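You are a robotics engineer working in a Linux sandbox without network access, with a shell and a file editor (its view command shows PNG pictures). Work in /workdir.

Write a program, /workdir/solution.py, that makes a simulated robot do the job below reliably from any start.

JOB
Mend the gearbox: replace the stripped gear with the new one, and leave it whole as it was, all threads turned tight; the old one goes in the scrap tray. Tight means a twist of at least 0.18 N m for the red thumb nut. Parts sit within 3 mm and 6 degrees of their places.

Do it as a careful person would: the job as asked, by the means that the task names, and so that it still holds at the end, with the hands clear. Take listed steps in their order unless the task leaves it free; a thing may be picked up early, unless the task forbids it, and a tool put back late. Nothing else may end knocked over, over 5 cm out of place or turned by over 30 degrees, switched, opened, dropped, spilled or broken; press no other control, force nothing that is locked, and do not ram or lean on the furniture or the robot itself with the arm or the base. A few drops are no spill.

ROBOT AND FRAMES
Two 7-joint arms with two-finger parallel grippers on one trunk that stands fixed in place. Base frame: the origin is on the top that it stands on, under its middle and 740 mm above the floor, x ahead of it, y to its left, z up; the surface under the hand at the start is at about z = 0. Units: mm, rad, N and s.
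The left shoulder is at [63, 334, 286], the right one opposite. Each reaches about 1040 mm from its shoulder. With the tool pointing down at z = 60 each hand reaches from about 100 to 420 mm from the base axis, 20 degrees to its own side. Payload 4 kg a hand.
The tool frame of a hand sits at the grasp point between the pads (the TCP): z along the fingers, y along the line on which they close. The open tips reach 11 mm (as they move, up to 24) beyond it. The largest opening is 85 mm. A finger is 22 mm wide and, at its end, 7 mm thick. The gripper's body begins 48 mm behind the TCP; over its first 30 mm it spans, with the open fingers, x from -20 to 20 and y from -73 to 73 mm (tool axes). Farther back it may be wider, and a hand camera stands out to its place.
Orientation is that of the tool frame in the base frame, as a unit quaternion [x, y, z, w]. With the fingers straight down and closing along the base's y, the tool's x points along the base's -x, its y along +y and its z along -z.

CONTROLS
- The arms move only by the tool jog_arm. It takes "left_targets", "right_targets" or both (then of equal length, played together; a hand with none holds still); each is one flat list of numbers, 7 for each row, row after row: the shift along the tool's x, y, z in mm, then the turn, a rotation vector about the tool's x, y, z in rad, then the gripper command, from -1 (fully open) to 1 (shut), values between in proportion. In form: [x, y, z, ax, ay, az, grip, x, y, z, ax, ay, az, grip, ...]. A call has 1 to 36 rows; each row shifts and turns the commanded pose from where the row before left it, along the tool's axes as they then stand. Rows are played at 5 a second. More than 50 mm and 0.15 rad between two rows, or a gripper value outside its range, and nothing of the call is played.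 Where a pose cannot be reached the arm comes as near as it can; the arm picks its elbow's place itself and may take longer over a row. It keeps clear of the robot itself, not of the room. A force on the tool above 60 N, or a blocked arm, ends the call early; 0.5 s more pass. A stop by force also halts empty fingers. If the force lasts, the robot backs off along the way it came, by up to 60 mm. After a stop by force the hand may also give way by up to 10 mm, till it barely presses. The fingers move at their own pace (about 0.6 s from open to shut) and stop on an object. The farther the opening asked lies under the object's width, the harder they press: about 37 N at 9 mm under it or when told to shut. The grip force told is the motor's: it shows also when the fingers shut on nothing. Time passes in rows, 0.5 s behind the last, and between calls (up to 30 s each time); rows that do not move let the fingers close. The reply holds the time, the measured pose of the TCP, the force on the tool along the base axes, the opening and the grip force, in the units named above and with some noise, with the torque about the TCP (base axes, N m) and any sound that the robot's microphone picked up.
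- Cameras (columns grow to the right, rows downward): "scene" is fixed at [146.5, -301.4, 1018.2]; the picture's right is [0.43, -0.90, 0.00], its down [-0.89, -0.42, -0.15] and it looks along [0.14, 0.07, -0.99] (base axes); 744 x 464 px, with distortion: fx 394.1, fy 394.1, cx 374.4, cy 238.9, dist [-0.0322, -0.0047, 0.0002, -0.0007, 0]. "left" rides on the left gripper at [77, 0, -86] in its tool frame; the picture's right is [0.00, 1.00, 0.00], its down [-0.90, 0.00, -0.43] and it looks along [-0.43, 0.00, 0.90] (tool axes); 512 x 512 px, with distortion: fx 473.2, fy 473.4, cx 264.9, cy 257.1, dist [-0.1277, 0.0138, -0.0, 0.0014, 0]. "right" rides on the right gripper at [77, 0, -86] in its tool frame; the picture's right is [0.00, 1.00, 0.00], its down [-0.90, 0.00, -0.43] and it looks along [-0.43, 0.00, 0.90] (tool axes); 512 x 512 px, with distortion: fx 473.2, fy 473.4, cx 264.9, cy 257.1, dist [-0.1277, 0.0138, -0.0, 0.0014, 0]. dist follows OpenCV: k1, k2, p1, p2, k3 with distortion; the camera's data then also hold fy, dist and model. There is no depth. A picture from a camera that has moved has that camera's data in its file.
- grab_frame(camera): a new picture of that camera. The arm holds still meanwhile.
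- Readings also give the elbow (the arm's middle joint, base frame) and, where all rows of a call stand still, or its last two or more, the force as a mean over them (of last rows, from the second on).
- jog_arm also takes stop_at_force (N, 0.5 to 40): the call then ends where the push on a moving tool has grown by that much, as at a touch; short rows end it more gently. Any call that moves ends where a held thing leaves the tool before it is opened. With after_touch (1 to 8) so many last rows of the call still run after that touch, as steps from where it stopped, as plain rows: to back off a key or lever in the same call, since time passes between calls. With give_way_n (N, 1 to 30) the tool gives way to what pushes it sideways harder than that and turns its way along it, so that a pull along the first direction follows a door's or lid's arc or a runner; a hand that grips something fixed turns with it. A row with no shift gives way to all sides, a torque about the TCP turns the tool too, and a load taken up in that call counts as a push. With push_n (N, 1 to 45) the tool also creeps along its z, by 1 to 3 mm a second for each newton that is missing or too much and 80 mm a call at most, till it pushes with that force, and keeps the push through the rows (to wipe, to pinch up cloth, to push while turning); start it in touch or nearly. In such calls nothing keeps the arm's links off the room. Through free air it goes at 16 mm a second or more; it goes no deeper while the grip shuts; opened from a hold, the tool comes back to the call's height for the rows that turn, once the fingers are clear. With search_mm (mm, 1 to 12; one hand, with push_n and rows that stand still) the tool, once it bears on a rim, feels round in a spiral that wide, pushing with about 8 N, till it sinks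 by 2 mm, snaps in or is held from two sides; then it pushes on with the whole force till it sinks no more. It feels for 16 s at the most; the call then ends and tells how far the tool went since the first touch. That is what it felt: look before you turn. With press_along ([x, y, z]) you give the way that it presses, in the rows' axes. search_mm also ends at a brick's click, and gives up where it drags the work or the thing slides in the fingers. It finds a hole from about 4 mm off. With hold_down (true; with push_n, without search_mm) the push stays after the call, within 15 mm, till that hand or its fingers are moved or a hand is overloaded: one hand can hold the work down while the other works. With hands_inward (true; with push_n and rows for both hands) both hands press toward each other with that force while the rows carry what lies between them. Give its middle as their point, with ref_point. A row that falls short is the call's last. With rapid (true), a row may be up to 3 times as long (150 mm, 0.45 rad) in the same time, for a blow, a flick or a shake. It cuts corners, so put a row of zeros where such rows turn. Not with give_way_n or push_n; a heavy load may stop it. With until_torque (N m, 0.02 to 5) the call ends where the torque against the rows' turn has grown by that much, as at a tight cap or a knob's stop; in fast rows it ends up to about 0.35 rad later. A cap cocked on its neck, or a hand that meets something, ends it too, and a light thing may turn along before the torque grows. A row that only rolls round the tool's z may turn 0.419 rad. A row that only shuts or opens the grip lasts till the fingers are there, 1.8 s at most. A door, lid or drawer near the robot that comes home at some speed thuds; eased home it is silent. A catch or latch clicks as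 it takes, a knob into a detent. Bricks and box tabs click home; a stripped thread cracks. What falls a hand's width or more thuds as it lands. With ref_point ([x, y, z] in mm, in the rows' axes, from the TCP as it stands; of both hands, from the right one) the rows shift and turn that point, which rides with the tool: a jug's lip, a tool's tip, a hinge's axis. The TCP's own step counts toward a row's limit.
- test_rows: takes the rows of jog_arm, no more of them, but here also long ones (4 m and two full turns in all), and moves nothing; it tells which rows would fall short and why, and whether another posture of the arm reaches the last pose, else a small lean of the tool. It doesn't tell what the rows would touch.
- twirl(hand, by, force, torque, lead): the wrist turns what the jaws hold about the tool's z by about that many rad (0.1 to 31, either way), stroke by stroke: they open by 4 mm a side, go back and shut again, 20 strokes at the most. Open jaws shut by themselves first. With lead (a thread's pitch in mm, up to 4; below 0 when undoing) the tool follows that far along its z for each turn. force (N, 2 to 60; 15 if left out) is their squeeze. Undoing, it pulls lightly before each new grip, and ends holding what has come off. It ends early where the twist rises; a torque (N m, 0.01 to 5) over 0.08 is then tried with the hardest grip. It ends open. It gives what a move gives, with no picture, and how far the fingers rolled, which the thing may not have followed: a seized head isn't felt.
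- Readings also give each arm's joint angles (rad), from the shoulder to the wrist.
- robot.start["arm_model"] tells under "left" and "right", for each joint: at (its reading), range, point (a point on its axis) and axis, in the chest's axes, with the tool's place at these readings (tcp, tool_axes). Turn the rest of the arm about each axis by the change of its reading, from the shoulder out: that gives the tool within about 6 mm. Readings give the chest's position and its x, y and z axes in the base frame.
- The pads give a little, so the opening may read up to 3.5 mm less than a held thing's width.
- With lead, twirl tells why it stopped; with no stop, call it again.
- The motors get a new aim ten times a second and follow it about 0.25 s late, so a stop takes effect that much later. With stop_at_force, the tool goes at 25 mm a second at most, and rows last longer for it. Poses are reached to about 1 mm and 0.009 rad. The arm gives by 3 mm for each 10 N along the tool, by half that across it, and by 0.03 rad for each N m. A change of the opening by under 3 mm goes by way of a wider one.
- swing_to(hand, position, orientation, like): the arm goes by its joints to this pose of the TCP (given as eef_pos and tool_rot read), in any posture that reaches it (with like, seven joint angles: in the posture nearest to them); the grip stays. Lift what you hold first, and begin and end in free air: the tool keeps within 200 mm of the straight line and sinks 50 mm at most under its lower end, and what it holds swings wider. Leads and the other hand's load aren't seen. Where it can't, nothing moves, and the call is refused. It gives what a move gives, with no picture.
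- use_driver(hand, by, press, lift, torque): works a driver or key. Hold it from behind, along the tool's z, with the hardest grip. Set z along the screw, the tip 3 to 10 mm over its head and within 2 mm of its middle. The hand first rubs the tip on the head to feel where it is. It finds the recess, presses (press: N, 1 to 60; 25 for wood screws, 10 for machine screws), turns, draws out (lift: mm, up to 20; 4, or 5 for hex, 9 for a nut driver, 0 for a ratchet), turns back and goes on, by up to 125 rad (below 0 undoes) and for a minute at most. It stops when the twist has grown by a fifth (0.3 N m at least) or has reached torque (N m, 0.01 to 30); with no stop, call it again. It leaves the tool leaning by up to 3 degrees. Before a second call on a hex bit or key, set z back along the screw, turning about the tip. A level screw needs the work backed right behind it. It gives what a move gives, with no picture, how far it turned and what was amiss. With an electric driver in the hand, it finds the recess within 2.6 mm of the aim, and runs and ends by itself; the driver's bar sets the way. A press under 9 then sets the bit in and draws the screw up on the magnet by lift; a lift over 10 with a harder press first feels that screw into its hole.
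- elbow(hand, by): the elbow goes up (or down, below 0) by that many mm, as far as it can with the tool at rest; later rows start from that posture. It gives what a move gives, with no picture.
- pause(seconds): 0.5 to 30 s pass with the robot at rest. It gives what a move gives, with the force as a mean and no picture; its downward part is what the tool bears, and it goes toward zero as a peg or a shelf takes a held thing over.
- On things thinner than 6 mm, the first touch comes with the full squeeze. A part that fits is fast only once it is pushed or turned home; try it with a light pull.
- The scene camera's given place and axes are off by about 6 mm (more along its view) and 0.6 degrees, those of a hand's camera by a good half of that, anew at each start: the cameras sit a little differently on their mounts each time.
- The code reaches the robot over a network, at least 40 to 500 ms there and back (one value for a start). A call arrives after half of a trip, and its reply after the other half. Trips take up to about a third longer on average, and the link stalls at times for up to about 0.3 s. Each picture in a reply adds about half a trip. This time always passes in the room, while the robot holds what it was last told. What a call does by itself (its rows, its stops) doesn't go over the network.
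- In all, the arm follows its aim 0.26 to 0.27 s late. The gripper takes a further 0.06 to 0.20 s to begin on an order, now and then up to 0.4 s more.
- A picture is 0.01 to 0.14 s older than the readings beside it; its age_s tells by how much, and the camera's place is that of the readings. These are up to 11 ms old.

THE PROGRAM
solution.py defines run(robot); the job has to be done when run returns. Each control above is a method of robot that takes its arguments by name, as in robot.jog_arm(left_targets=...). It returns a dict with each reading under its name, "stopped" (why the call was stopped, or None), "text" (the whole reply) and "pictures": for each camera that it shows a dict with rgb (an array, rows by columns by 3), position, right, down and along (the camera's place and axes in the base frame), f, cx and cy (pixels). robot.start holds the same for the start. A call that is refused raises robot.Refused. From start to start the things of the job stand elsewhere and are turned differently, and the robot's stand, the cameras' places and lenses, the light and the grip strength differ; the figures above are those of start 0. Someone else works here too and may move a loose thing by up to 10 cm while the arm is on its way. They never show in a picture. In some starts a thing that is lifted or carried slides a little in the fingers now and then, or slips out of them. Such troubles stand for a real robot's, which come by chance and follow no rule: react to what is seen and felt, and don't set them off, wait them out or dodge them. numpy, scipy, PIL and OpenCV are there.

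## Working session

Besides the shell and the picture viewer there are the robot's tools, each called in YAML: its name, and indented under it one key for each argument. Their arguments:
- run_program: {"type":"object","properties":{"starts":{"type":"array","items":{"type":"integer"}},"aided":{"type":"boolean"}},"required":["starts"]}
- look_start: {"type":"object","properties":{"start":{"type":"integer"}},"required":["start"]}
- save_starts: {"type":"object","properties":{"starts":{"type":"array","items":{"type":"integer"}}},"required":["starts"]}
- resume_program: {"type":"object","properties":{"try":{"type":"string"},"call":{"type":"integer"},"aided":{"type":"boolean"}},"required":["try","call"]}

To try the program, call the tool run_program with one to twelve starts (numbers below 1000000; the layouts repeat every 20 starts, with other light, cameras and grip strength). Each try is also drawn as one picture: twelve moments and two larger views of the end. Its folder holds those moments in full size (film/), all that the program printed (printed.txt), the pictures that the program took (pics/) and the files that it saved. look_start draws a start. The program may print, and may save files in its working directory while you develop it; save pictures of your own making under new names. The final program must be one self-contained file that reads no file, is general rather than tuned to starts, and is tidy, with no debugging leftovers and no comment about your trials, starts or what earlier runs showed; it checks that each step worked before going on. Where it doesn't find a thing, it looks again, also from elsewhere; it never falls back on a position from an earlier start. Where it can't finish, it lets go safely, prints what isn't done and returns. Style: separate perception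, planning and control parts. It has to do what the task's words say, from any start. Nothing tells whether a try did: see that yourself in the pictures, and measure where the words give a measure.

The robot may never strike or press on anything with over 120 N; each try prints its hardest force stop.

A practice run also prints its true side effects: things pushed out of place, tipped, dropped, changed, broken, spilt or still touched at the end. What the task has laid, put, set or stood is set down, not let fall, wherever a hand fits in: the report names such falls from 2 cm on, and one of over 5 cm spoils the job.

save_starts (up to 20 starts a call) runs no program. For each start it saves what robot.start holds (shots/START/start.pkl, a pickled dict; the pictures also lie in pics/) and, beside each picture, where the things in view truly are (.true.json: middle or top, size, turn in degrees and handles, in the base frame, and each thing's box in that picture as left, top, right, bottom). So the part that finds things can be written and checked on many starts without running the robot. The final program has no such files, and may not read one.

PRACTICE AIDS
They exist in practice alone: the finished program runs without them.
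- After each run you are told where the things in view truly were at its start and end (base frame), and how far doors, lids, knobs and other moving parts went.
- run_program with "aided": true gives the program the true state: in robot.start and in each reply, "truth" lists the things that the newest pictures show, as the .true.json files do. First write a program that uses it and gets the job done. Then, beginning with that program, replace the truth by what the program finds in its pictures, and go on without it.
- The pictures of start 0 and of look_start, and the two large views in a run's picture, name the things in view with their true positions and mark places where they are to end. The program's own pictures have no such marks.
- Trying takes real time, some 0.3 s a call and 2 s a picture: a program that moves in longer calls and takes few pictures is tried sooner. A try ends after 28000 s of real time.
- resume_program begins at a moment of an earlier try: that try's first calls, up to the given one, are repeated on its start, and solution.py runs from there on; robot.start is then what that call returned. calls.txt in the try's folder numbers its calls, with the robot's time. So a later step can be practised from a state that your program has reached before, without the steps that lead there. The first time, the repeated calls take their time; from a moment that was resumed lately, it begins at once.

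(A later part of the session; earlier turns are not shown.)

View /workdir/data/r027/027_start49.png

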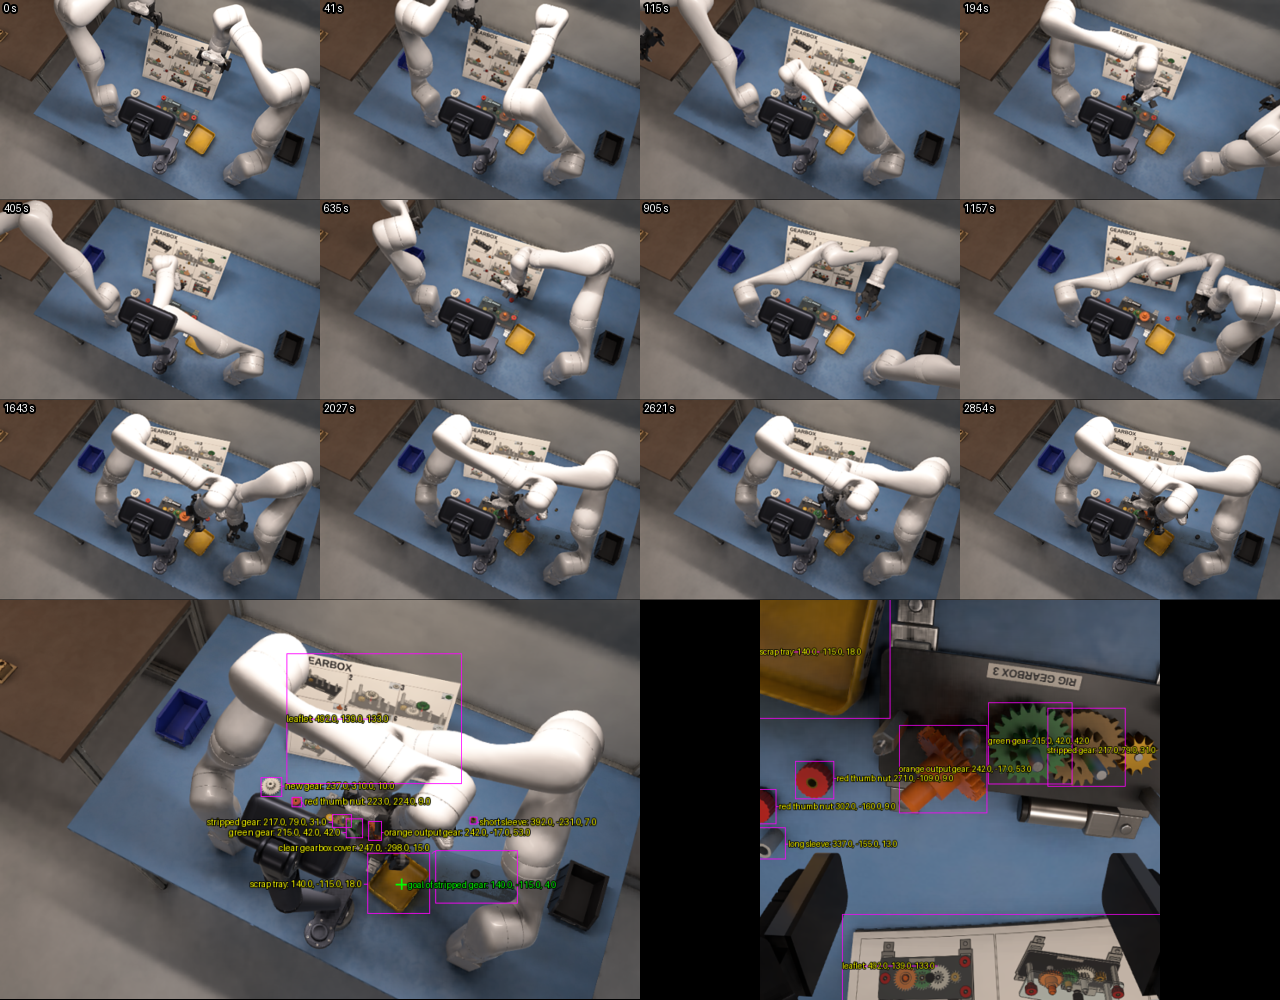

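```bash
cd /workdir; ls; wc -l src/*.py dev/*.py; free -m
```

```text
data
dev
pics
runs
shots
solution.py
src
start0
   286 src/00_model.py
   152 src/10_views.py
   174 src/11_fit.py
   143 src/12_survey.py
    96 src/13_search.py
   426 src/20_planning.py
   188 src/30_control.py
   591 src/40_job.py
     3 dev/S.py
     3 dev/build.py
    21 dev/c1.py
    18 dev/colours.py
    13 dev/db.py
    48 dev/drop_exp.py
    29 dev/e1.py
    11 dev/e1d.py
    12 dev/e1s.py
     6 dev/e2.py
    30 dev/e3.py
    33 dev/e4.py
    81 dev/fake.py
    11 dev/g1.py
     8 dev/g2.py
    10 dev/h1.py
    18 dev/inject.py
    33 dev/ins_exp.py
    22 dev/lg.py
    45 dev/lib0.py
    66 dev/lib1.py
    24 dev/load.py
    51 dev/logging_wrap.py
    10 dev/m1.py
     7 dev/n1.py
    65 dev/oracle.py
    24 dev/pk.py
    19 dev/q1.py
    14 dev/q2.py
    20 dev/q3.py
    17 dev/q4.py
    11 dev/room_exp.py
    27 dev/s1.py
    10 dev/sheet.py
    15 dev/show.py
    52 dev/survey_exp.py
    12 dev/t1.py
    19 dev/t2.py
    19 dev/t3.py
    11 dev/t4.py
    11 dev/t5.py
     4 dev/v1.py
     7 dev/v2.py
    10 dev/v3.py
    23 dev/v4.py
     7 dev/v5.py
    44 dev/watch.py
  3110 total
               total        used        free      shared  buff/cache   available
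Mem:            3987         408        1889          13        1969        3578
Swap:              0           0           0
```

```bash
cd /workdir; cat src/00_model.py src/20_planning.py
```

```text
"""Mends the gearbox: takes it apart, scraps the stripped gear, and builds it up with the new one.

The file has five parts: models of the things, perception, planning, control, and the job itself.
Units are mm, rad and N. A *stance* is a pose of a hand as (x, y, z, heading, lean): the heading is
the direction of the tool's x (the camera's side), the lean a turn about the line the fingers close on.
A part's pose is a 4 x 4 matrix whose origin is the middle of its underside and whose z is its axis.
"""
from contextlib import nullcontext, suppress
from dataclasses import dataclass, field, replace
from functools import lru_cache
from itertools import chain, combinations, islice, permutations, product, tee

import cv2
import numpy as np
from scipy.ndimage import distance_transform_edt, map_coordinates
from scipy.optimize import least_squares
from scipy.spatial.transform import Rotation

TURN = 2 * np.pi
UP = np.array([0.0, 0.0, 1.0])


class Stuck(Exception):
    """The job cannot go on."""


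class Retry(Exception):
    """A step went wrong in a way that looking again and starting it anew may mend."""


# ======================================================================================================
# Geometry and models
# ======================================================================================================

def wrap(angle, period=TURN):
    return (angle + period / 2) % period - period / 2


def direction(angle):
    return np.stack([np.cos(angle), np.sin(angle)], axis=-1)


def bearing(vector):
    return np.arctan2(vector[1], vector[0])


def rigid(position=(0, 0, 0), rotvec=(0, 0, 0)):
    pose = np.eye(4)
    pose[:3, :3] = Rotation.from_rotvec(rotvec).as_matrix()
    pose[:3, 3] = position
    return pose


def upright(x, y, z=0.0, yaw=0.0):
    return rigid((x, y, z), (0, 0, yaw))


def yaw_of(pose):
    return bearing(pose[:2, 0])


def tilt_of(pose):
    return np.arccos(np.clip(pose[2, 2], -1, 1))


def stands_on_table(pose):
    return abs(pose[2, 3]) < 0.01 and tilt_of(pose) < 0.001


def carried(pose, points):
    """The points, given in the pose's own axes, in the axes that the pose is given in."""
    return np.asarray(points, float) @ pose[:3, :3].T + pose[:3, 3]


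def tool_frame(stance):
    x, y, z, heading, lean = stance
    c, s, cl, sl = np.cos(heading), np.sin(heading), np.cos(lean), np.sin(lean)
    return np.array([[c * cl, s, c * sl, x], [s * cl, -c, s * sl, y], [sl, 0, -cl, z], [0, 0, 0, 1]])


def stance_with(point_in_tool, point, heading, lean):
    """The stance that brings a point that rides with the tool to a point of the room."""
    offset = carried(tool_frame((0, 0, 0, heading, lean)), point_in_tool)
    return np.array([*(np.asarray(point) - offset), heading, lean])


def at_height(stance, z):
    return np.array([*stance[:2], z, *stance[3:]])


def raised(stance, by):
    return at_height(stance, stance[2] + by)


def between(start, end, shift, turn):
    """Stances on the straight way to end, start left out, at most shift and turn apart."""
    way = np.asarray(end) - start
    count = int(np.ceil(max(np.linalg.norm(way[:3]) / shift, np.linalg.norm(way[3:]) / turn, 1e-6)))
    return [start + way * (i + 1) / count for i in range(count)]


OPEN = 85.0
HAND_CAMERA = np.array([77.0, 0.0, -86.0])


def finger_reach(opening):
    """How far the fingertips reach beyond the TCP; they swing on links of 56.7 mm."""
    return np.sqrt(56.7 ** 2 - (opening / 2 - 5.5) ** 2) - 32


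def finger_bodies(opening, margin):
    """The two fingers as the corners of convex bodies in the tool frame."""
    tip = finger_reach(opening) + margin
    sections = [(0, 7), (8, 8), (20, 15), (45, 22), (60, 34)]
    return [np.array([(x * (11 + margin), side * (opening / 2 + y), tip - back)
                      for back, thick in sections for x in (-1, 1) for y in (-margin, thick + margin)])
            for side in (-1, 1)]


def hand_spheres(opening):
    """The hand and wrist as spheres (x, y, z, radius) in the tool frame."""
    tip, inner = finger_reach(opening), opening / 2
    spheres = [(0, y, -66, 18) for y in (-20, 0, 20)] + [(0, 0, z, 44) for z in range(-120, -330, -40)]
    spheres += [(-42, 0, -103, 22), (82, 0, -99, 21), (55, 0, -115, 12), (62, -28, -150, 20), (62, 28, -150, 20)]
    for side in (-1, 1):
        for back in range(2, 43, 5):
            for across in (2, 5 if back < 8 else 12):
                spheres += [(x, side * (inner + across), tip - back, 2) for x in (-9, -3, 3, 9)]
        for x in (-7, 7):
            spheres += [(x, side * (inner + 20), tip - 50, 10), (x, side * (inner / 2 + 39), tip - 70, 12),
                        (x, side * 57, -72, 15)]
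    return np.array(spheres, float)


@dataclass
class Solid:
    """An upright prism whose plan is a rectangle (half its sides given) grown by a radius."""
    pose: np.ndarray
    top: float
    radius: float = 0.0
    half: tuple = (0.0, 0.0)
    bottom: float = 0.0
    colour: str = None

    def corners(self):
        ways = direction((np.arange(16) + 0.5) * TURN / 16)
        plan = self.radius * ways + np.sign(ways) * self.half
        return carried(self.pose, [(*point, z) for point in plan for z in (self.bottom, self.top)])

    def flat_distance(self, points):
        local = np.abs((points[..., :2] - self.pose[:2, 3]) @ self.pose[:2, :2]) - self.half
        return np.linalg.norm(np.maximum(local, 0), axis=-1) + np.minimum(local.max(axis=-1), 0) - self.radius

    def distance(self, points):
        z = points[..., 2] - self.pose[2, 3]
        beside, over = self.flat_distance(points), np.maximum(z - self.top, self.bottom - z)
        return np.hypot(np.maximum(beside, 0), np.maximum(over, 0)) + np.minimum(np.maximum(beside, over), 0)


@dataclass(frozen=True)
class Kind:
    name: str
    colour: str
    tiers: tuple            # stacked cylinders (radius, bottom, top)
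    grip_width: float
    grip_height: float      # of the fingertips over the underside
    teeth: int = 0          # of the wheel
    pinion: bool = False    # a pinion stands on the wheel, and the fingers take that

    @property
    def radius(self):
        return max(self.tiers)[0]

    @property
    def height(self):
        return self.tiers[-1][2]

    @property
    def reach(self):
        """From its middle to its farthest edge."""
        return np.hypot(self.radius, self.height / 2)

    @property
    def reversible(self):
        return len(self.tiers) == 1

    def middle(self, pose):
        return carried(pose, (0, 0, self.height / 2))

    def rims(self, count):
        """Points on the upper and lower rim of each tier, in the part's own frame."""
        ways = direction(np.arange(count) * TURN / count)
        return np.array([(*radius * way, z) for radius, *ends in self.tiers for z in ends for way in ways])

    def solids(self, pose):
        if tilt_of(pose) > STANDING:
            top = carried(pose, self.rims(12))[:, 2].max()
            return [Solid(upright(*self.middle(pose)[:2]), top, self.reach, colour=self.colour)]
        solids = [Solid(pose, top, radius, bottom=bottom, colour=self.colour) for radius, bottom, top in self.tiers]
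        if self is COVER:
            solids.append(Solid(pose @ upright(-KNOB, 0), PLATE[2], half=(PLATE[0] / 2, PLATE[1] / 2)))
        return solids

    def spheres(self):
        """The part's outside as small spheres (x, y, z, radius) in its own frame."""
        ways = direction(np.arange(10) * TURN / 10)
        spheres = [(*(radius - 2) * way, z, 2) for radius, bottom, top in self.tiers
                   for z in (bottom + 2, top - 2) for way in ways]
        if self is COVER:
            spheres += [(x - KNOB, y, 2.5, 2.5) for x in np.linspace(-1, 1, 15) * PLATE[0] / 2
                        for y in np.linspace(-1, 1, 7) * PLATE[1] / 2]
        return np.array(spheres + [(0, 0, 2, 2)])


NUT = Kind("thumb nut", "red", ((8, 0, 4), (13, 4, 18)), 25.5, 5.0)
COVER = Kind("cover", "black", ((8, 5, 11), (11, 11, 29)), 22.0, 12.0)
LONG_SLEEVE = Kind("long sleeve", "pale", ((7.5, 0, 25.5),), 15.0, 10.0)
SHORT_SLEEVE = Kind("short sleeve", "brass", ((7.5, 0, 14.5),), 15.0, 3.0)
ORANGE_GEAR = Kind("orange gear", "orange", ((28, 0, 8.2), (13, 8.2, 24), (8, 24, 42)), 16.0, 26.0, 26)
GREEN_GEAR = Kind("green gear", "green", ((26, 0, 8.2), (14, 8.2, 20)), 27.5, 11.5, 24, True)
NEW_GEAR = Kind("new gear", "pale", ((28, 0, 8.2), (14, 8.2, 20)), 27.5, 11.5, 26, True)
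OLD_GEAR = Kind("stripped gear", "brass", ((28, 0, 8.2), (14, 8.2, 20)), 27.5, 11.5, 26, True)
VIVID = ("red", "orange", "green")      # colours that little else on the bench has
STANDING = 0.3          # a part that is tilted by less than this is taken as one that stands
PINION_TEETH = 12
PLATE, KNOB = (212.0, 92.0, 5.0), -12.3     # the cover's sheet, and how far from its middle the knob stands
TRAY = (130.0, 110.0, 35.0)
TRAY_FLOOR = 4.0

# The gearbox's frame lies on the table under the cover's middle; its x points to the single stud.
STUDS = np.array([(-92.0, -32.0), (-92.0, 32.0), (92.0, 0.0)])
STUD_TOP, NUT_SEAT, PITCH = 79.0, 72.0, 1.0
THREAD = 35.0           # the angle from a nut's seat to where it leaves the thread
NUT_TOPS = np.column_stack([STUDS, np.full(3, NUT_SEAT + NUT.height)])
MOTOR, SHAFTS, SHAFT_TOP = -69.0, (-30.6, 5.8, 44.3), 72.0
SEATS = {COVER: (KNOB, 0, 67), LONG_SLEEVE: (SHAFTS[0], 0, 41), SHORT_SLEEVE: (SHAFTS[1], 0, 52),
         ORANGE_GEAR: (SHAFTS[2], 0, 43), GREEN_GEAR: (SHAFTS[1], 0, 32),
         OLD_GEAR: (SHAFTS[0], 0, 21), NEW_GEAR: (SHAFTS[0], 0, 21)}


def housing_solids(box):
    """What stays of the gearbox when all its loose parts are off."""
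    solids = [Solid(box, 20, half=(105, 50)), Solid(box @ upright(MOTOR, 0), 32, 14, bottom=20, colour="brass")]
    steel = [Solid(box @ upright(-40, 61), 23, half=(38, 12)), Solid(box @ upright(-108, 0), 14, half=(5, 56))]
    steel += [Solid(box @ upright(x, y), 10, half=(14, 17)) for x in (-92, 88) for y in (-65, 65)]
    steel += [Solid(box @ upright(x, 0), SHAFT_TOP, 4, bottom=20) for x in SHAFTS]
    for stud in STUDS:
        steel += [Solid(box @ upright(*stud), 67, 7.5, bottom=20), Solid(box @ upright(*stud), STUD_TOP, 3, bottom=67)]
    return solids + [replace(solid, colour="pale") for solid in steel]


def tray_solids(tray):
    long, wide = TRAY[0] / 2, TRAY[1] / 2
    walls = [Solid(tray @ upright(side * x, side * y), TRAY[2], 4, half, colour="brass") for side in (-1, 1)
             for x, y, half in ((long - 4, 0, (0, wide - 4)), (0, wide - 4, (long - 4, 0)))]
    return walls + [Solid(tray, TRAY_FLOOR, half=(long, wide), colour="brass")]


@dataclass(eq=False)
class Part:
    kind: Kind
    seat: np.ndarray            # its place in the gearbox, as a pose in the room
    pose: np.ndarray = None     # where it was last known to be
    place: str = "seat"         # or "table", "tray", "hand", "astray" (fallen or perched), "lost"
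    turned: float = 0.0         # how far a nut has been undone
    setbacks: int = 0           # in moving it to its present goal
    not_at: list = field(default_factory=list)      # points where it seemed to be, but the fingers found nothing

    @property
    def name(self):
        return self.kind.name

    @property
    def on_axis(self):
        """Whether it is on its own shaft or studs, seated or not."""
        off = self.pose[:3, 3] - self.seat[:3, 3]
        return np.hypot(*off[:2]) < 4 and off[2] > -4 and tilt_of(self.pose) < STANDING


@dataclass
class Hold:
    part: Part
    pose: np.ndarray            # of the part, in the tool frame
    width: float
    lean: float                 # with which it was picked up
    seen: bool = False          # whether the camera has confirmed the pose


# ======================================================================================================
# Planning
# ======================================================================================================

LEANS = (0.0, 0.12, -0.12, 0.24, -0.24, 0.35, -0.35)
MOST_ROLL = 2.6         # of the hand from the middle of its wrist's range
TRAVEL_FLOOR = 48.0     # loose things that stand where they are not expected are lower than this
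LOW = 165.0             # a hand at this height carries any part over the gearbox
HIGH = 340.0            # a hand at this height is over everything on the table
SHELF = (185.0, 540.0)  # how far the shelf reaches out from the wall, and the height that stays under it
STEEPEST = (-0.9, 1.05)     # the leans between which a fallen part can be turned over
BERTH = 11.0            # that a travelling hand keeps from everything
LEAST_ROOM = 22.0       # round a part that is set down
JAW_PLAY = 12.0         # the fingers come down round a part with so much to spare


class Arm:
    """What an arm can reach, judged by the distance from its shoulder to its wrist."""

    def __init__(self, model, chest):
        points = np.array(model["point"]) + chest
        self.upper, self.fore = np.linalg.norm(points[[3, 5]] - points[[1, 3]], axis=1)
        self.shoulder = np.array([*points[0, :2], points[1, 2]])
        self.tool = np.linalg.norm(points[5] - chest - model["tcp"])
        self.nearest, self.farthest = sorted(np.abs(self.upper + self.fore * np.exp(1j * np.array(model["range"][3]))))
        self.most_bend = model["range"][5][1]
        self.roll_sign = -np.sign(np.array(model["axis"][6]) @ np.array(model["tool_axes"][2]))

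    def azimuth(self, point):
        return bearing(np.asarray(point[:2]) - self.shoulder[:2])

    def unwound(self, point, heading, joints=None):
        """The heading, give or take whole turns, that the wrist has with these joint angles, or else
        the one nearest to the middle of its range."""
        middle = self.azimuth(point) + (0 if joints is None else self.roll_sign * joints[6])
        return middle + wrap(heading - middle)

    def polar(self, azimuth, radius, z, roll=0.0, lean=0.0):
        return np.array([*(self.shoulder[:2] + radius * direction(azimuth)), z, azimuth + roll, lean])

    def as_polar(self, stance):
        azimuth = self.azimuth(stance)
        return np.array([azimuth, np.linalg.norm(stance[:2] - self.shoulder[:2]), stance[2], stance[3] - azimuth, stance[4]])

    def wrist(self, stance):
        return carried(tool_frame(stance), (0, 0, -self.tool))

    def margin(self, stance):
        """How far the wrist is from the limits of its reach and of its bend; below 0 beyond them."""
        offset = self.wrist(stance) - self.shoulder
        distance, outward = np.linalg.norm(offset), np.hypot(*offset[:2])
        at_wrist = np.arccos(np.clip((distance ** 2 + self.fore ** 2 - self.upper ** 2) / (2 * distance * self.fore), -1, 1))
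        slope, lean = np.arctan2(offset[2], outward) - at_wrist, stance[4]
        bend = np.arccos(np.cos(slope) * np.sin(lean) * np.cos(stance[3] - bearing(offset)) - np.sin(slope) * np.cos(lean))
        return min(distance - self.nearest, self.farthest - distance, outward - 130, 200 * (self.most_bend - bend))
< truncated lines 344-436 >
...min(arm.margin(option.stance), arm.margin(option.hover)))
        option.cost += (12 / (max(gap, 0) + 2) + 6 * abs(option.stance[4]) + cramped / 20
                        + 0.15 * arm.as_polar(option.stance)[3] ** 2)
    return sorted((option for option, gap in zip(options, gaps) if gap >= least), key=lambda option: option.cost)


def nearest(options, former):
    """Of options that were worked out anew, the one whose heading is nearest to that of a former one."""
    if not options:
        raise Retry("the hand has no room there")
    return min(options, key=lambda option: abs(option.stance[3] - former.stance[3]))


def grip_stance(kind, pose, heading, lean):
    """The stance that holds an upright part by the ends of the fingers."""
    tips = kind.grip_height + 11 * abs(np.sin(lean))
    pad = min(kind.height - tips, 14) / 2
    return stance_with((0, 0, finger_reach(kind.grip_width) - pad), carried(pose, (0, 0, tips + pad)), heading, lean)


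def rise_from(kind, pose):
    """How far a part is lifted from where it stands before it travels."""
    return (STUD_TOP + 14 if pose[2, 3] > 15 else TRAVEL_FLOOR + 14) - pose[2, 3] + (8 if kind in (NUT, COVER) else 0)


def grip_headings(kind, pose):
    """The pads lie on two teeth each of a pinion, and along the cover's short or long sides."""
    if kind.pinion:
        return yaw_of(pose) + (np.arange(PINION_TEETH) + 0.5) * TURN / PINION_TEETH
    if kind is COVER:
        return yaw_of(pose) + np.array([1, 3]) * TURN / 4
    return yaw_of(pose) + np.arange(16) * TURN / 16


def grips(bench, arm, part, pose, leans=LEANS):
    """The ways to hold the part when it stands at this pose."""
    kind = part.kind
    options = [Option(grip_stance(kind, pose, arm.unwound(pose[:3, 3], heading), lean), rise_from(kind, pose))
               for lean in leans for heading in grip_headings(kind, pose)]
    return rated(bench, arm, options, kind.grip_width + JAW_PLAY, part)


def lowest_at(lean, points):
    """The height, from the TCP, of the lowest of points that ride with a hand at this lean."""
    return carried(tool_frame((0, 0, 0, 0, lean)), points)[:, 2].min()


def righting(kind, lean, tilt):
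    """The lean at which to set down a fallen part, held at this lean and tilted by so much towards the
    heading, and a cost: upright if that can be reached, else on its side, else only in a better place."""
    best = np.clip(lean + tilt, *STEEPEST)
    left = abs(lean + tilt - best)
    if left < (1.2 if kind.teeth else STANDING):
        return best, 8 * left
    if abs(tilt) > 1.9 and left < np.pi / 2:
        return lean + tilt - np.copysign(np.pi / 2, tilt), 12
    return lean, 24


def side_grips(bench, arm, part):
    """The ways to hold a fallen part by its widest tier so that leaning the hand turns it towards upright."""
    kind, pose = part.kind, part.pose
    radius, bottom, top = max(kind.tiers)
    middle, fingers = carried(pose, (0, 0, (bottom + top) / 2)), np.vstack(finger_bodies(2 * radius, 0))
    headings = bearing(pose[:2, 2]) + np.arange(0, TURN, TURN / 12 if tilt_of(pose) > np.pi - STANDING else np.pi)
    options = []
    for heading, lean in product(headings, np.arange(STEEPEST[0], STEEPEST[1] + 0.01, 0.15)):
        tilt = np.arctan2(pose[:2, 2] @ direction(heading), pose[2, 2])
        tilts = [tilt, tilt - np.copysign(np.pi if kind.reversible else TURN, tilt)]
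        turn_to, cost = min((righting(kind, lean, tilt) for tilt in tilts), key=lambda way: way[1])
        ways = []
        for across, depth in product((-8, -4, 0, 4, 8), (3, 5, 7, 10)):
            stance = stance_with((across, 0, finger_reach(2 * radius) - depth), middle, arm.unwound(middle, heading), lean)
            body = carried(np.linalg.inv(tool_frame(stance)) @ pose, kind.rims(12))
            drop = max(lowest_at(turn_to, body) - lowest_at(turn_to, fingers), 0)
            if stance[2] + lowest_at(lean, fingers) > 1.5 and drop < 12:
                ways.append(Option(stance, 75, cost + drop / 2 + abs(across) / 6 + abs(depth - 7) / 6, turn_to))
        options += sorted(ways, key=lambda option: option.cost)[:1]
    return rated(bench, arm, options, 2 * radius + JAW_PLAY, part)


def stance_holding(arm, hold, pose):
    """The stance that brings a held part to an upright pose."""
    heading = yaw_of(pose) - yaw_of(tool_frame((0, 0, 0, 0, hold.lean)) @ hold.pose)
    return stance_with(hold.pose[:3, 3], pose[:3, 3], arm.unwound(pose[:3, 3], heading), hold.lean)


def meshed_seat(bench, part):
    """A part's seat; a gear's is turned so that its wheel meshes with the pinion that drives it.
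    A gear's yaw is that of a tooth of its pinion and of a gap in its wheel."""
    driver = {GREEN_GEAR: NEW_GEAR, ORANGE_GEAR: GREEN_GEAR}.get(part.kind)
    if driver is None:
        return part.seat
    turned = wrap(yaw_of(bench.part(driver).pose) - yaw_of(bench.box), TURN / PINION_TEETH)
    return part.seat @ upright(0, 0, 0, -turned * PINION_TEETH / part.kind.teeth)


def placings(bench, arm, hold):
    """The ways to put a held part on its seat."""
    kind, seat = hold.part.kind, meshed_seat(bench, hold.part)
    count = 1 if kind is COVER else kind.teeth or 16
    options = [Option(stance_holding(arm, hold, seat @ upright(0, 0, 0, i * TURN / count)), rise_from(kind, seat))
               for i in range(count)]
    return rated(bench, arm, options, hold.width + JAW_PLAY, hold.part)


def jiggle(arm, hold, pose):
    """Stances that move a held part in small circles about a pose, and rock it."""
    rock = 0.14 if hold.part.kind.teeth else 0.012
    return [stance_holding(arm, hold, pose @ upright(*0.9 * np.sin(np.pi * share) * direction(4 * TURN * share), 0,
                                                     rock * np.sin(1.5 * TURN * share)))
            for share in np.arange(1, 33) / 32]


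def settings(bench, arm, hold, lean, spot):
    """The ways to bring a held part down on a spot (x, y, z) with the hand at this lean."""
    kind = hold.part.kind
    lowest = lowest_at(lean, np.vstack([carried(hold.pose, kind.rims(12)), *finger_bodies(hold.width, 0)]))
    options = []
    for roll in np.arange(-5, 6) * 0.5:
        stance = stance_with(kind.middle(hold.pose), spot, arm.azimuth(spot) + roll, lean)
        top_outward = (tool_frame(stance) @ hold.pose)[:2, 2] @ direction(arm.azimuth(spot))
        options.append(Option(at_height(stance, spot[2] - lowest), rise_from(kind, rigid(spot)), 4 * max(top_outward, 0)))
    return rated(bench, arm, options, hold.width + JAW_PLAY, hold.part)


def free_spots(bench, arms, part):
    """Points of the table with room for the part, those that are roomy and handy for the arms first."""
    spots = bench.map.cells[::3, ::3].reshape(-1, 2)
    room = bench.room_around(spots, part) - (PLATE[1] / 2 if part.kind is COVER else part.kind.radius)
    cost = (np.linalg.norm(spots - bench.box[:2, 3], axis=1) + 3 * np.maximum(0, 65 - room) + 6 * np.maximum(0, 45 - room)
            + 2 * np.maximum(0, 150 - bench.map.room_around(spots, 100))
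            + 3 * np.maximum(0, arms[0].shoulder[0] + 110 - spots[:, 0])
            + 2 * np.maximum(0, SHELF[0] + 60 - bench.map.to_wall(spots)))
    usable = room > LEAST_ROOM
    for arm in arms:
        radius = np.linalg.norm(spots - arm.shoulder[:2], axis=1)
        cost += 2 * np.maximum(0, np.abs(radius - 460) - 130) + 6 * np.maximum(0, np.abs(radius - 460) - 200)
        usable &= radius < arm.farthest
    return [np.append(spots[i], 0) for i in np.argsort(cost) if usable[i]]


def parkings(bench, arms, hold, lean, accept=None):
    """Ways for the first of the arms to set a held part down on free table, at one spot after another."""
    rim, given = carried(hold.pose, hold.part.kind.spheres()[:, :3]), []
    for spot in free_spots(bench, arms, hold.part)[:400]:
        if any(np.linalg.norm(spot - other) < 60 for other in given):
            continue
        options = settings(bench, arms[0], hold, lean, spot)
        if options and hold.part.kind is COVER:
            rims = np.array([carried(tool_frame(option.stance), rim) for option in options])
            options = [option for option, gaps in zip(options, bench.room_around(rims, hold.part)) if gaps.min() > 30]
        if options and (accept is None or accept(rigid(spot))):
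            given.append(spot)
            yield from options[:2]


def sweep(arm, *stances):
    """Close stances on the way that swings the arm round its shoulder from each stance to the next."""
    way = []
    for start, end in zip(stances, stances[1:]):
        first, last = arm.as_polar(start), arm.as_polar(end)
        length = np.hypot(np.linalg.norm((last - first)[1:3]), (last[0] - first[0]) * max(first[1], last[1]))
        count = int(max(length / 40, (abs(end[3] - start[3]) + abs(end[4] - start[4])) / 0.13)) + 1
        way += [arm.polar(*(first + (last - first) * (i + 1) / count)) for i in range(count)]
    return way


def routes(bench, arm, start, goal, spheres, ceiling, roundabout):
    """Ways from start to goal that go up, across and down, the lowest first; roundabout ones too if so told.
    They keep a berth from everything, except near an end that has no such room."""
    lowest = min(start[2], goal[2])
    for z in np.arange(lowest, max(start[2], goal[2], ceiling) + 25, 25):
        first, last = at_height(start, max(start[2], z)), at_height(goal, max(goal[2], z))
        if z > lowest and min(arm.margin(first), arm.margin(last)) < 0:
            continue
        ends = bench.clearance([tool_frame(raised(end, by)) for end in (first, last) for by in (0, 30, 60)], spheres)
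        least = np.clip(ends.reshape(2, 3).max(axis=1) - 2, 2, BERTH)
        if (ends[::3] <= least).any():
            continue
        for stops in chain([[]], detours(arm, first, last) if roundabout else []):
            way = sweep(arm, first, *stops, last)
            growth = 2 * np.arange(len(way))
            need = np.minimum(least[0] + growth, least[1] + growth[::-1]).clip(max=BERTH)
            if (min(arm.margin(stance) for stance in way) > min(2, arm.margin(start))
                    and (bench.clearance([tool_frame(stance) for stance in way], spheres, floor=TRAVEL_FLOOR) > need).all()):
                yield [first] + way + [goal]
                break


def detours(arm, first, last):
    """Lists of stops on the way from one stance to another."""
    ends = np.array([arm.as_polar(first), arm.as_polar(last)])
    ends[:, 2] = ends[:, 2].max()
    middle = ends.mean(axis=0)
    for radius in sorted(range(260, 700, 60), key=lambda radius: abs(radius - middle[1])):
        yield [arm.polar(middle[0], radius, *middle[2:])]
        yield [arm.polar(end[0], radius, *end[2:]) for end in ends]
    for azimuth, radius in product((middle[0], *ends[:, 0]), (450, 340, 560)):
        yield [arm.polar(azimuth, radius, *end[2:]) for end in ends]
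    for aside, azimuth in product((0.3, -0.3, 0.6, -0.6), ends[:, 0]):
        yield [arm.polar(azimuth + aside, *end[1:]) for end in ends]


def viewpoints(bench, arm, target, distance, rolls):
    """For each roll, a stance from which the camera looks down at the target, if the arm has one."""
    stances = []
    for roll in rolls:
        options = [Option(stance_with(HAND_CAMERA + (distance + more) * np.array([-0.33, 0, 0.944]), target,
                                      arm.azimuth(target) + roll, lean), 0, more / 30)
                   for lean in (0.0, 0.2, -0.2, 0.35, -0.35) for more in (0, 40, 80)]
        stances += [option.stance for option in rated(bench, arm, options, OPEN, least=15)[:1]]
    return stances


def lookouts(bench, arm):
    """Points spread over the table that the arm can look at from high up."""
    points = np.array([arm.polar(azimuth, radius, 0)[:3] for radius, step in ((300, 0.8), (540, -0.45), (780, 0.32))
                       for azimuth in np.arange(-1.9, 1.91, abs(step))[::int(np.sign(step))]])
    bare = bench.map.cells[bench.map.height == 0]
    return [point for point in points if (np.linalg.norm(bare - point[:2], axis=1) < 100).any()]


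def resting_stances(bench, arm, present, other, busy):
    """Stances high up that keep an arm away from the other as that works at the busy points, the best first."""
    stances = np.array([arm.polar(azimuth, radius, HIGH) for azimuth in np.arange(-20, 21) * 0.1
                        for radius in (300, 380, 460)])
    stances = stances[bench.map.to_wall(stances) > SHELF[0] + 70]
    shares = np.linspace(0, 1, 6)[:, None, None]
    own, others = (who.shoulder[:2] + shares * (np.asarray(ends)[:, :2] - who.shoulder[:2])
                   for who, ends in ((arm, stances), (other, busy)))
    gaps = np.linalg.norm(own[:, :, None] - others.reshape(-1, 2), axis=-1).min(axis=2)
    cost = np.maximum(0, 420 - gaps).sum(axis=0) + 0.2 * np.linalg.norm(stances[:, :3] - present[:3], axis=1)
    return stances[np.argsort(cost)]


def nut_stance(nut, heading, lean, turned=0.0):
    """The stance that holds a nut on its stud when it is undone by this angle."""
    height = NUT_SEAT + np.clip(turned, 0, THREAD + TURN) / TURN * PITCH
    return grip_stance(NUT, upright(*nut.seat[:2, 3], height), heading, lean)


def arc(start, end, lean):
    """Headings from start to end, start left out, a row apart; a leaning hand turns more slowly."""
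    return np.linspace(start, end, int(abs(end - start) / (0.4 if lean == 0 else 0.135)) + 2)[1:]


def turning_span(bench, arm, nut, lean):
    """The widest span of headings through which a hand at this lean can turn a nut."""
    headings = arm.azimuth(nut.seat[:3, 3]) + np.linspace(-2.2, 2.2, 23)
    stances = [nut_stance(nut, heading, lean) for heading in headings]
    free = bench.clearance([tool_frame(stance) for stance in stances], hand_spheres(NUT.grip_width + JAW_PLAY), nut) > 2
    free &= [min(arm.margin(stance), arm.margin(raised(stance, 50))) > 6 for stance in stances]
    runs = [(first, last) for first, last in combinations(range(len(headings)), 2) if free[first:last + 1].all()]
    return headings[list(max(runs, key=lambda run: run[1] - run[0], default=(11, 11)))]


def nut_lean(bench, arm, nut):
    """The lean with which a nut is best turned."""
    return max(LEANS, key=lambda lean: np.ptp(turning_span(bench, arm, nut, lean)) * (1.6 if lean == 0 else 1 - abs(lean)))


def tray_spots(tray):
    return carried(tray, [(x, y, TRAY_FLOOR) for x, y in ((0, 0), (18, 0), (-18, 0), (0, 10), (0, -10))])


def leans_for(bench, arm, part, pose):
    """The leans with which an arm can hold the part at a pose."""
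    return {option.stance[4] for option in grips(bench, arm, part, pose)}


def leans_at_goal(bench, arm, part, goal):
    if goal == "tray":
        return set().union(*(leans_for(bench, arm, part, rigid(spot)) for spot in tray_spots(bench.tray)[:3]))
    if goal == "seat":
        return {nut_lean(bench, arm, part)} if part.kind is NUT else leans_for(bench, arm, part, part.seat)
    return set(LEANS)
```

```bash
cd /workdir; sed -n 55,160p src/20_planning.py
```

```text
        slope, lean = np.arctan2(offset[2], outward) - at_wrist, stance[4]
        bend = np.arccos(np.cos(slope) * np.sin(lean) * np.cos(stance[3] - bearing(offset)) - np.sin(slope) * np.cos(lean))
        return min(distance - self.nearest, self.farthest - distance, outward - 130, 200 * (self.most_bend - bend))

    def swivel(self, stance, elbow):
        """By how much the elbow is turned aside from its highest place."""
        along = self.wrist(stance) - self.shoulder
        aside = np.cross(UP, along)
        return np.arctan2((elbow - self.shoulder) @ aside, (elbow - self.shoulder) @ np.cross(along, aside) / np.linalg.norm(along))


class Bench:
    """The table and all that is known to stand on it."""

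    FAR = 40.0      # clearances are not told apart beyond this

    def __init__(self, arms):
        self.map = TableMap()
        self.box = self.tray = None
        self.parts, self.strays = [], []
        self.pillars = [Solid(upright(*foot), HIGH, 56) for foot in [(0, 0)] + [arm.shoulder[:2] for arm in arms]]

    def set_box(self, box):
        """Notes where the gearbox stands, with all its parts in it but the new gear."""
        self.box = box
        seats = [(NUT, (*stud, NUT_SEAT)) for stud in STUDS] + list(SEATS.items())
        self.parts = [Part(kind, box @ upright(*seat), box @ upright(*seat)) for kind, seat in seats]
        self.part(NEW_GEAR).pose, self.part(NEW_GEAR).place = None, "lost"
        self.map.leave_out(Solid(box, 0, half=(106, 82)), 24)

    def set_tray(self, tray):
        self.tray = tray
        self.map.leave_out(Solid(tray, 0, half=(TRAY[0] / 2, TRAY[1] / 2)), 24)

    def part(self, kind):
        return next(part for part in self.parts if part.kind is kind)

    def is_vacant(self, point, without):
        """Whether no other part is known to be at a point."""
        return all(solid.distance(point) > 0 for part in self.parts if part is not without and part.pose is not None
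                   for solid in part.kind.solids(part.pose))

    def solids(self, without=None):
        solids = self.pillars + self.strays
        solids += [] if self.box is None else housing_solids(self.box)
        solids += [] if self.tray is None else tray_solids(self.tray)
        for part in self.parts:
            if part is not without and part.place == "lost" and part.pose is not None:
                solids += [Solid(self.box, STUD_TOP + part.kind.height, half=(105, 50))]     # it may be perched there
            elif part is not without and part.place not in ("hand", "lost"):
                solids += part.kind.solids(part.pose)
        return solids

    def clearance(self, frames, spheres, without=None, floor=-np.inf):
        """For each frame, how near spheres that ride with it come to anything."""
        frames = np.asarray(frames)
        points = np.einsum("fij,sj->fsi", frames[:, :3, :3], spheres[:, :3]) + frames[:, None, :3, 3]
        radii = np.broadcast_to(spheres[:, 3], points.shape[:2])
        wall = self.map.to_wall(points)
        shelf = np.hypot(np.maximum(wall - SHELF[0], 0), np.maximum(SHELF[1] - points[..., 2], 0))
        gaps = np.min([self.map.distance(points), points[..., 2] - floor, wall, shelf], axis=0) - radii
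        for solid in self.solids(without):
            reach = radii + self.FAR
            near = points[..., 2] - reach < solid.pose[2, 3] + solid.top
            near &= np.abs(points[..., :2] - solid.pose[:2, 3]).max(axis=-1) < reach + solid.radius + np.hypot(*solid.half)
            gaps[near] = np.minimum(gaps[near], solid.distance(points[near]) - radii[near])
        return np.minimum(gaps.min(axis=1), self.FAR)

    def room_around(self, points, without=None):
        """How far points of the table are from the nearest thing."""
        solids = self.solids(without) + ([] if self.tray is None else [Solid(self.tray, 0, 20, (45, 35))])
        return np.min([self.map.room_around(points, 0)] + [solid.flat_distance(points) for solid in solids], axis=0)


@dataclass
class Option:
    """A stance to work at, how far the hand must be able to rise from it, and what speaks against it."""
    stance: np.ndarray
    rise: float
    cost: float = 0.0
    turn_to: float = None       # the lean at which a fallen part is to be set down

    @property
    def hover(self):
        return raised(self.stance, self.rise)


def rated(bench, arm, options, opening, without=None, least=1.0):
    """The options that the arm reaches and that leave the hand room, the best first."""
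    options = [option for option in options if abs(arm.as_polar(option.stance)[3]) <= MOST_ROLL
               and min(arm.margin(option.stance), arm.margin(raised(option.hover, 20))) > 6]
    if not options:
        return []
    gaps = bench.clearance([tool_frame(option.stance) for option in options], hand_spheres(opening), without)
    for option, gap in zip(options, gaps):
        cramped = max(0.0, 25 - min(arm.margin(option.stance), arm.margin(option.hover)))
        option.cost += (12 / (max(gap, 0) + 2) + 6 * abs(option.stance[4]) + cramped / 20
                        + 0.15 * arm.as_polar(option.stance)[3] ** 2)
    return sorted((option for option, gap in zip(options, gaps) if gap >= least), key=lambda option: option.cost)


def nearest(options, former):
    """Of options that were worked out anew, the one whose heading is nearest to that of a former one."""
    if not options:
        raise Retry("the hand has no room there")
    return min(options, key=lambda option: abs(option.stance[3] - former.stance[3]))
```

```bash
cd /workdir; cat src/30_control.py
```

```text
# ======================================================================================================
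# Control
# ======================================================================================================

class Hand:
    """One arm: keeps track of the pose it was told, and plays stances as rows."""

    ROWS_PER_CALL = 36
    SHIFT, TURN_STEP, ROLL_STEP = 45.0, 0.14, 0.41

    def __init__(self, robot, side):
        self.robot, self.side = robot, side
        self.arm = Arm(robot.start["arm_model"][side], robot.start["chest position"])
        self.pose = self.force = self.moment = self.width = self.joints = self.elbow = None     # as last read
        self.aim = self.stance = None                                                           # as last told
        self.opening = OPEN
        self.hold = self.stopped = None
        self._read(robot.start)
        self._take_up(0.0)
        self.camera = Camera(np.linalg.inv(self.pose) @ camera_pose(robot.start["pictures"][side]))

    def _read(self, reply):
        def reading(name):
            return np.array(reply[f"{self.side}_{name}"], float)

        self.pose = rigid(reading("eef_pos"), Rotation.from_quat(reading("tool_rot")).as_rotvec())
        self.force, self.moment, self.width = reading("ft_force"), reading("moment"), float(reading("gripper_width"))
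        self.joints, self.elbow = reading("joint angles"), reading("elbow")

    def _take_up(self, lean):
        """Goes on from the measured pose, after the arm has ended elsewhere than it was told."""
        self.aim = self.pose.copy()
        measured = np.arctan2(self.pose[2, 0], -self.pose[2, 2])
        heading = self.arm.unwound(self.pose[:2, 3], bearing(self.pose[:2, 1]) + TURN / 4, self.joints)
        self.stance = np.array([*self.pose[:3, 3], heading, lean if abs(measured - lean) < 0.02 else measured])

    @staticmethod
    def _rows(aim, steps, long_rows=False):
        """The rows for steps (stance, opening), rounded as the robot rounds them, and the aim after each."""
        rows, aims = [], []
        for stance, opening in steps:
            step = np.linalg.inv(aim) @ tool_frame(stance)
            shift = step[:3, 3].round(1)
            turn = Rotation.from_matrix(step[:3, :3]).as_rotvec().round(3)
            if abs(turn[2]) > 0.145 and not long_rows:
                turn[:2] = shift[:2] = 0
            aim = aim @ rigid(shift, turn)
            rows += [*shift.tolist(), *turn.tolist(), round(1 - 2 * float(opening) / OPEN, 3)]
            aims.append(aim)
        return rows, aims

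    def _miss(self, aim):
        """How far the hand is from an aim, where 1 is more than its give and play can account for."""
        off = np.linalg.inv(aim) @ self.pose
        return np.hypot(np.linalg.norm(off[:3, 3]) / 7, Rotation.from_matrix(off[:3, :3]).magnitude() / 0.06)

    def _play_call(self, steps, options):
        before = self.aim
        rows, aims = self._rows(before, steps)
        try:
            reply = self.robot.jog_arm(**{f"{self.side}_targets": rows}, **options)
        except self.robot.Refused as refusal:
            raise Retry(f"a move of the {self.side} arm was refused: {refusal}") from refusal
        self._read(reply)
        self.stopped = reply["stopped"]
        last = int(np.argmin([self._miss(aim) for aim in aims])) if self.stopped else len(steps) - 1
        self.aim, self.stance, self.opening = aims[last], np.array(steps[last][0]), steps[last][1]
        if self.stopped and "row's line" in self.stopped:
            way = aims[-1][:3, 3] - before[:3, 3]
            shift = way * (way @ (self.pose[:3, 3] - self.aim[:3, 3])) / max(way @ way, 1e-9)
            self.aim, self.stance = rigid(shift) @ self.aim, self.stance + [*shift, 0, 0]
            return False
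        if not self.stopped and self._miss(self.aim) > 1:
            self.settle()
        if self.stopped or self._miss(self.aim) > 1 or "push_n" in options:
            self._take_up(self.stance[4])
            return False
        return True

    def play(self, steps, **options):
        """Plays steps (stance, opening). Tells whether all were played, with no stop and none falling short."""
        if np.abs(self.aim[:3] - tool_frame(self.stance)[:3]).max(axis=0) @ (50, 50, 50, 1) > 0.3:
            steps = [(self.stance, self.opening)] + steps
        played = all(self._play_call(steps[first:first + self.ROWS_PER_CALL], options)
                     for first in range(0, len(steps), self.ROWS_PER_CALL))
        if self.hold and self.opening == 0 and not self.holding:
            raise Retry(f"the {self.hold.part.name} is not in the fingers")
        return played

    def steps(self, path, opening=None, shift=SHIFT, start=None):
        start, stances = self.stance if start is None else start, []
        for end in path:
            on_the_spot = start[4] == end[4] == 0 and np.allclose(start[:3], end[:3], rtol=0, atol=(0.01, 0.01, 1))
            stances += between(start, end, shift, self.ROLL_STEP if on_the_spot else self.TURN_STEP)
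            start = end
        return [(stance, self.opening if opening is None else opening) for stance in stances]

    def move(self, *path, shift=SHIFT, **options):
        return self.play(self.steps(path, shift=shift), **options)

    def travel(self, route, opening=None):
        """Follows a route, with a short rest before and after its level part so that no corner is cut."""
        up = self.steps(route[:1])
        return self.play(up + self.steps([*route[:-1], route[-2], route[-1]], opening, start=route[0]))

    def feel_to(self, stance, force, step=4.0):
        """Goes to the stance unless the hand meets something first; tells whether it got there."""
        return self.move(stance, shift=step, stop_at_force=force)

    def press(self, path, force, **options):
        """Follows the stances while it pushes down with this force."""
        self.move(*path, push_n=force, press_along=(-self.aim[2, :3]).round(3).tolist(), **options)

    def pause(self):
        self._read(self.robot.pause(seconds=0.5))

    def settle(self):
        """Waits till the hand has stopped creeping."""
        for _ in range(5):
            before = self.pose
            self.pause()
            if np.linalg.norm((self.pose - before)[:3, 3]) < 0.4:
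                break

    def align(self, stance):
        """Goes to a stance in free air and takes out what the arm misses it by."""
        if not self.move(stance):
            raise Retry(f"the {self.side} hand did not get in line: {self.stopped}")
        for _ in range(3):
            self.settle()
            miss = (self.pose - tool_frame(stance))[:3]
            if np.linalg.norm(miss[:2] @ (0, 0, 25, 1)) < 0.4 and np.abs(miss[:, :3]).max() < 0.006 and abs(miss[2, 3]) < 1:
                break
            self.aim = rigid(-0.2 * miss[:, 3]) @ self.pose
            self.play([])

    def set_opening(self, opening):
        self.play([(self.stance, opening)])

    def twist(self, point):
        """The torque that the hand holds against about the vertical through a point, as a mean of two readings."""
        def reading():
            return self.moment[2] + np.cross(self.pose[:3, 3] - point, self.force)[2] / 1000

        first = reading()
        self.pause()
        return (first + reading()) / 2

    def can_follow(self, path):
        """Asks the robot whether the arm can follow the stances from where it is."""
        thinned = path[:1] + path[1:-3:len(path) // 20 + 2] + path[1:][-3:]
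        stances = [stance for start, end in zip([self.stance] + thinned, thinned) for stance in between(start, end, 1000, 0.9)]
        rows, _ = self._rows(self.aim, [(stance, self.opening) for stance in stances], long_rows=True)
        try:
            return "every row is in reach" in self.robot.test_rows(**{f"{self.side}_targets": rows})["text"]
        except self.robot.Refused:
            return False

    def lift_elbow(self):
        """Brings the elbow back up when rolling the hand has turned it aside."""
        if abs(self.arm.swivel(self.stance, self.elbow)) > 0.4:
            try:
                self._read(self.robot.elbow(hand=self.side, by=300))
            except self.robot.Refused:
                return
            self._take_up(self.stance[4])

    def look(self):
        self.settle()
        picture = self.robot.grab_frame(camera=self.side)["pictures"][self.side]
        return View(picture, self.camera, self.pose, self.width)

    def spheres(self, opening=None):
        """The hand and its load."""
        if self.hold is None:
            return hand_spheres(self.opening if opening is None else opening)
        load = self.hold.part.kind.spheres()
        return np.vstack([hand_spheres(self.hold.width), np.column_stack([carried(self.hold.pose, load[:, :3]), load[:, 3]])])

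    @property
    def load_pose(self):
        return self.pose @ self.hold.pose

    @property
    def holding(self):
        return self.hold is not None and self.opening == 0 and self.width > 0.85 * self.hold.width - 2
```

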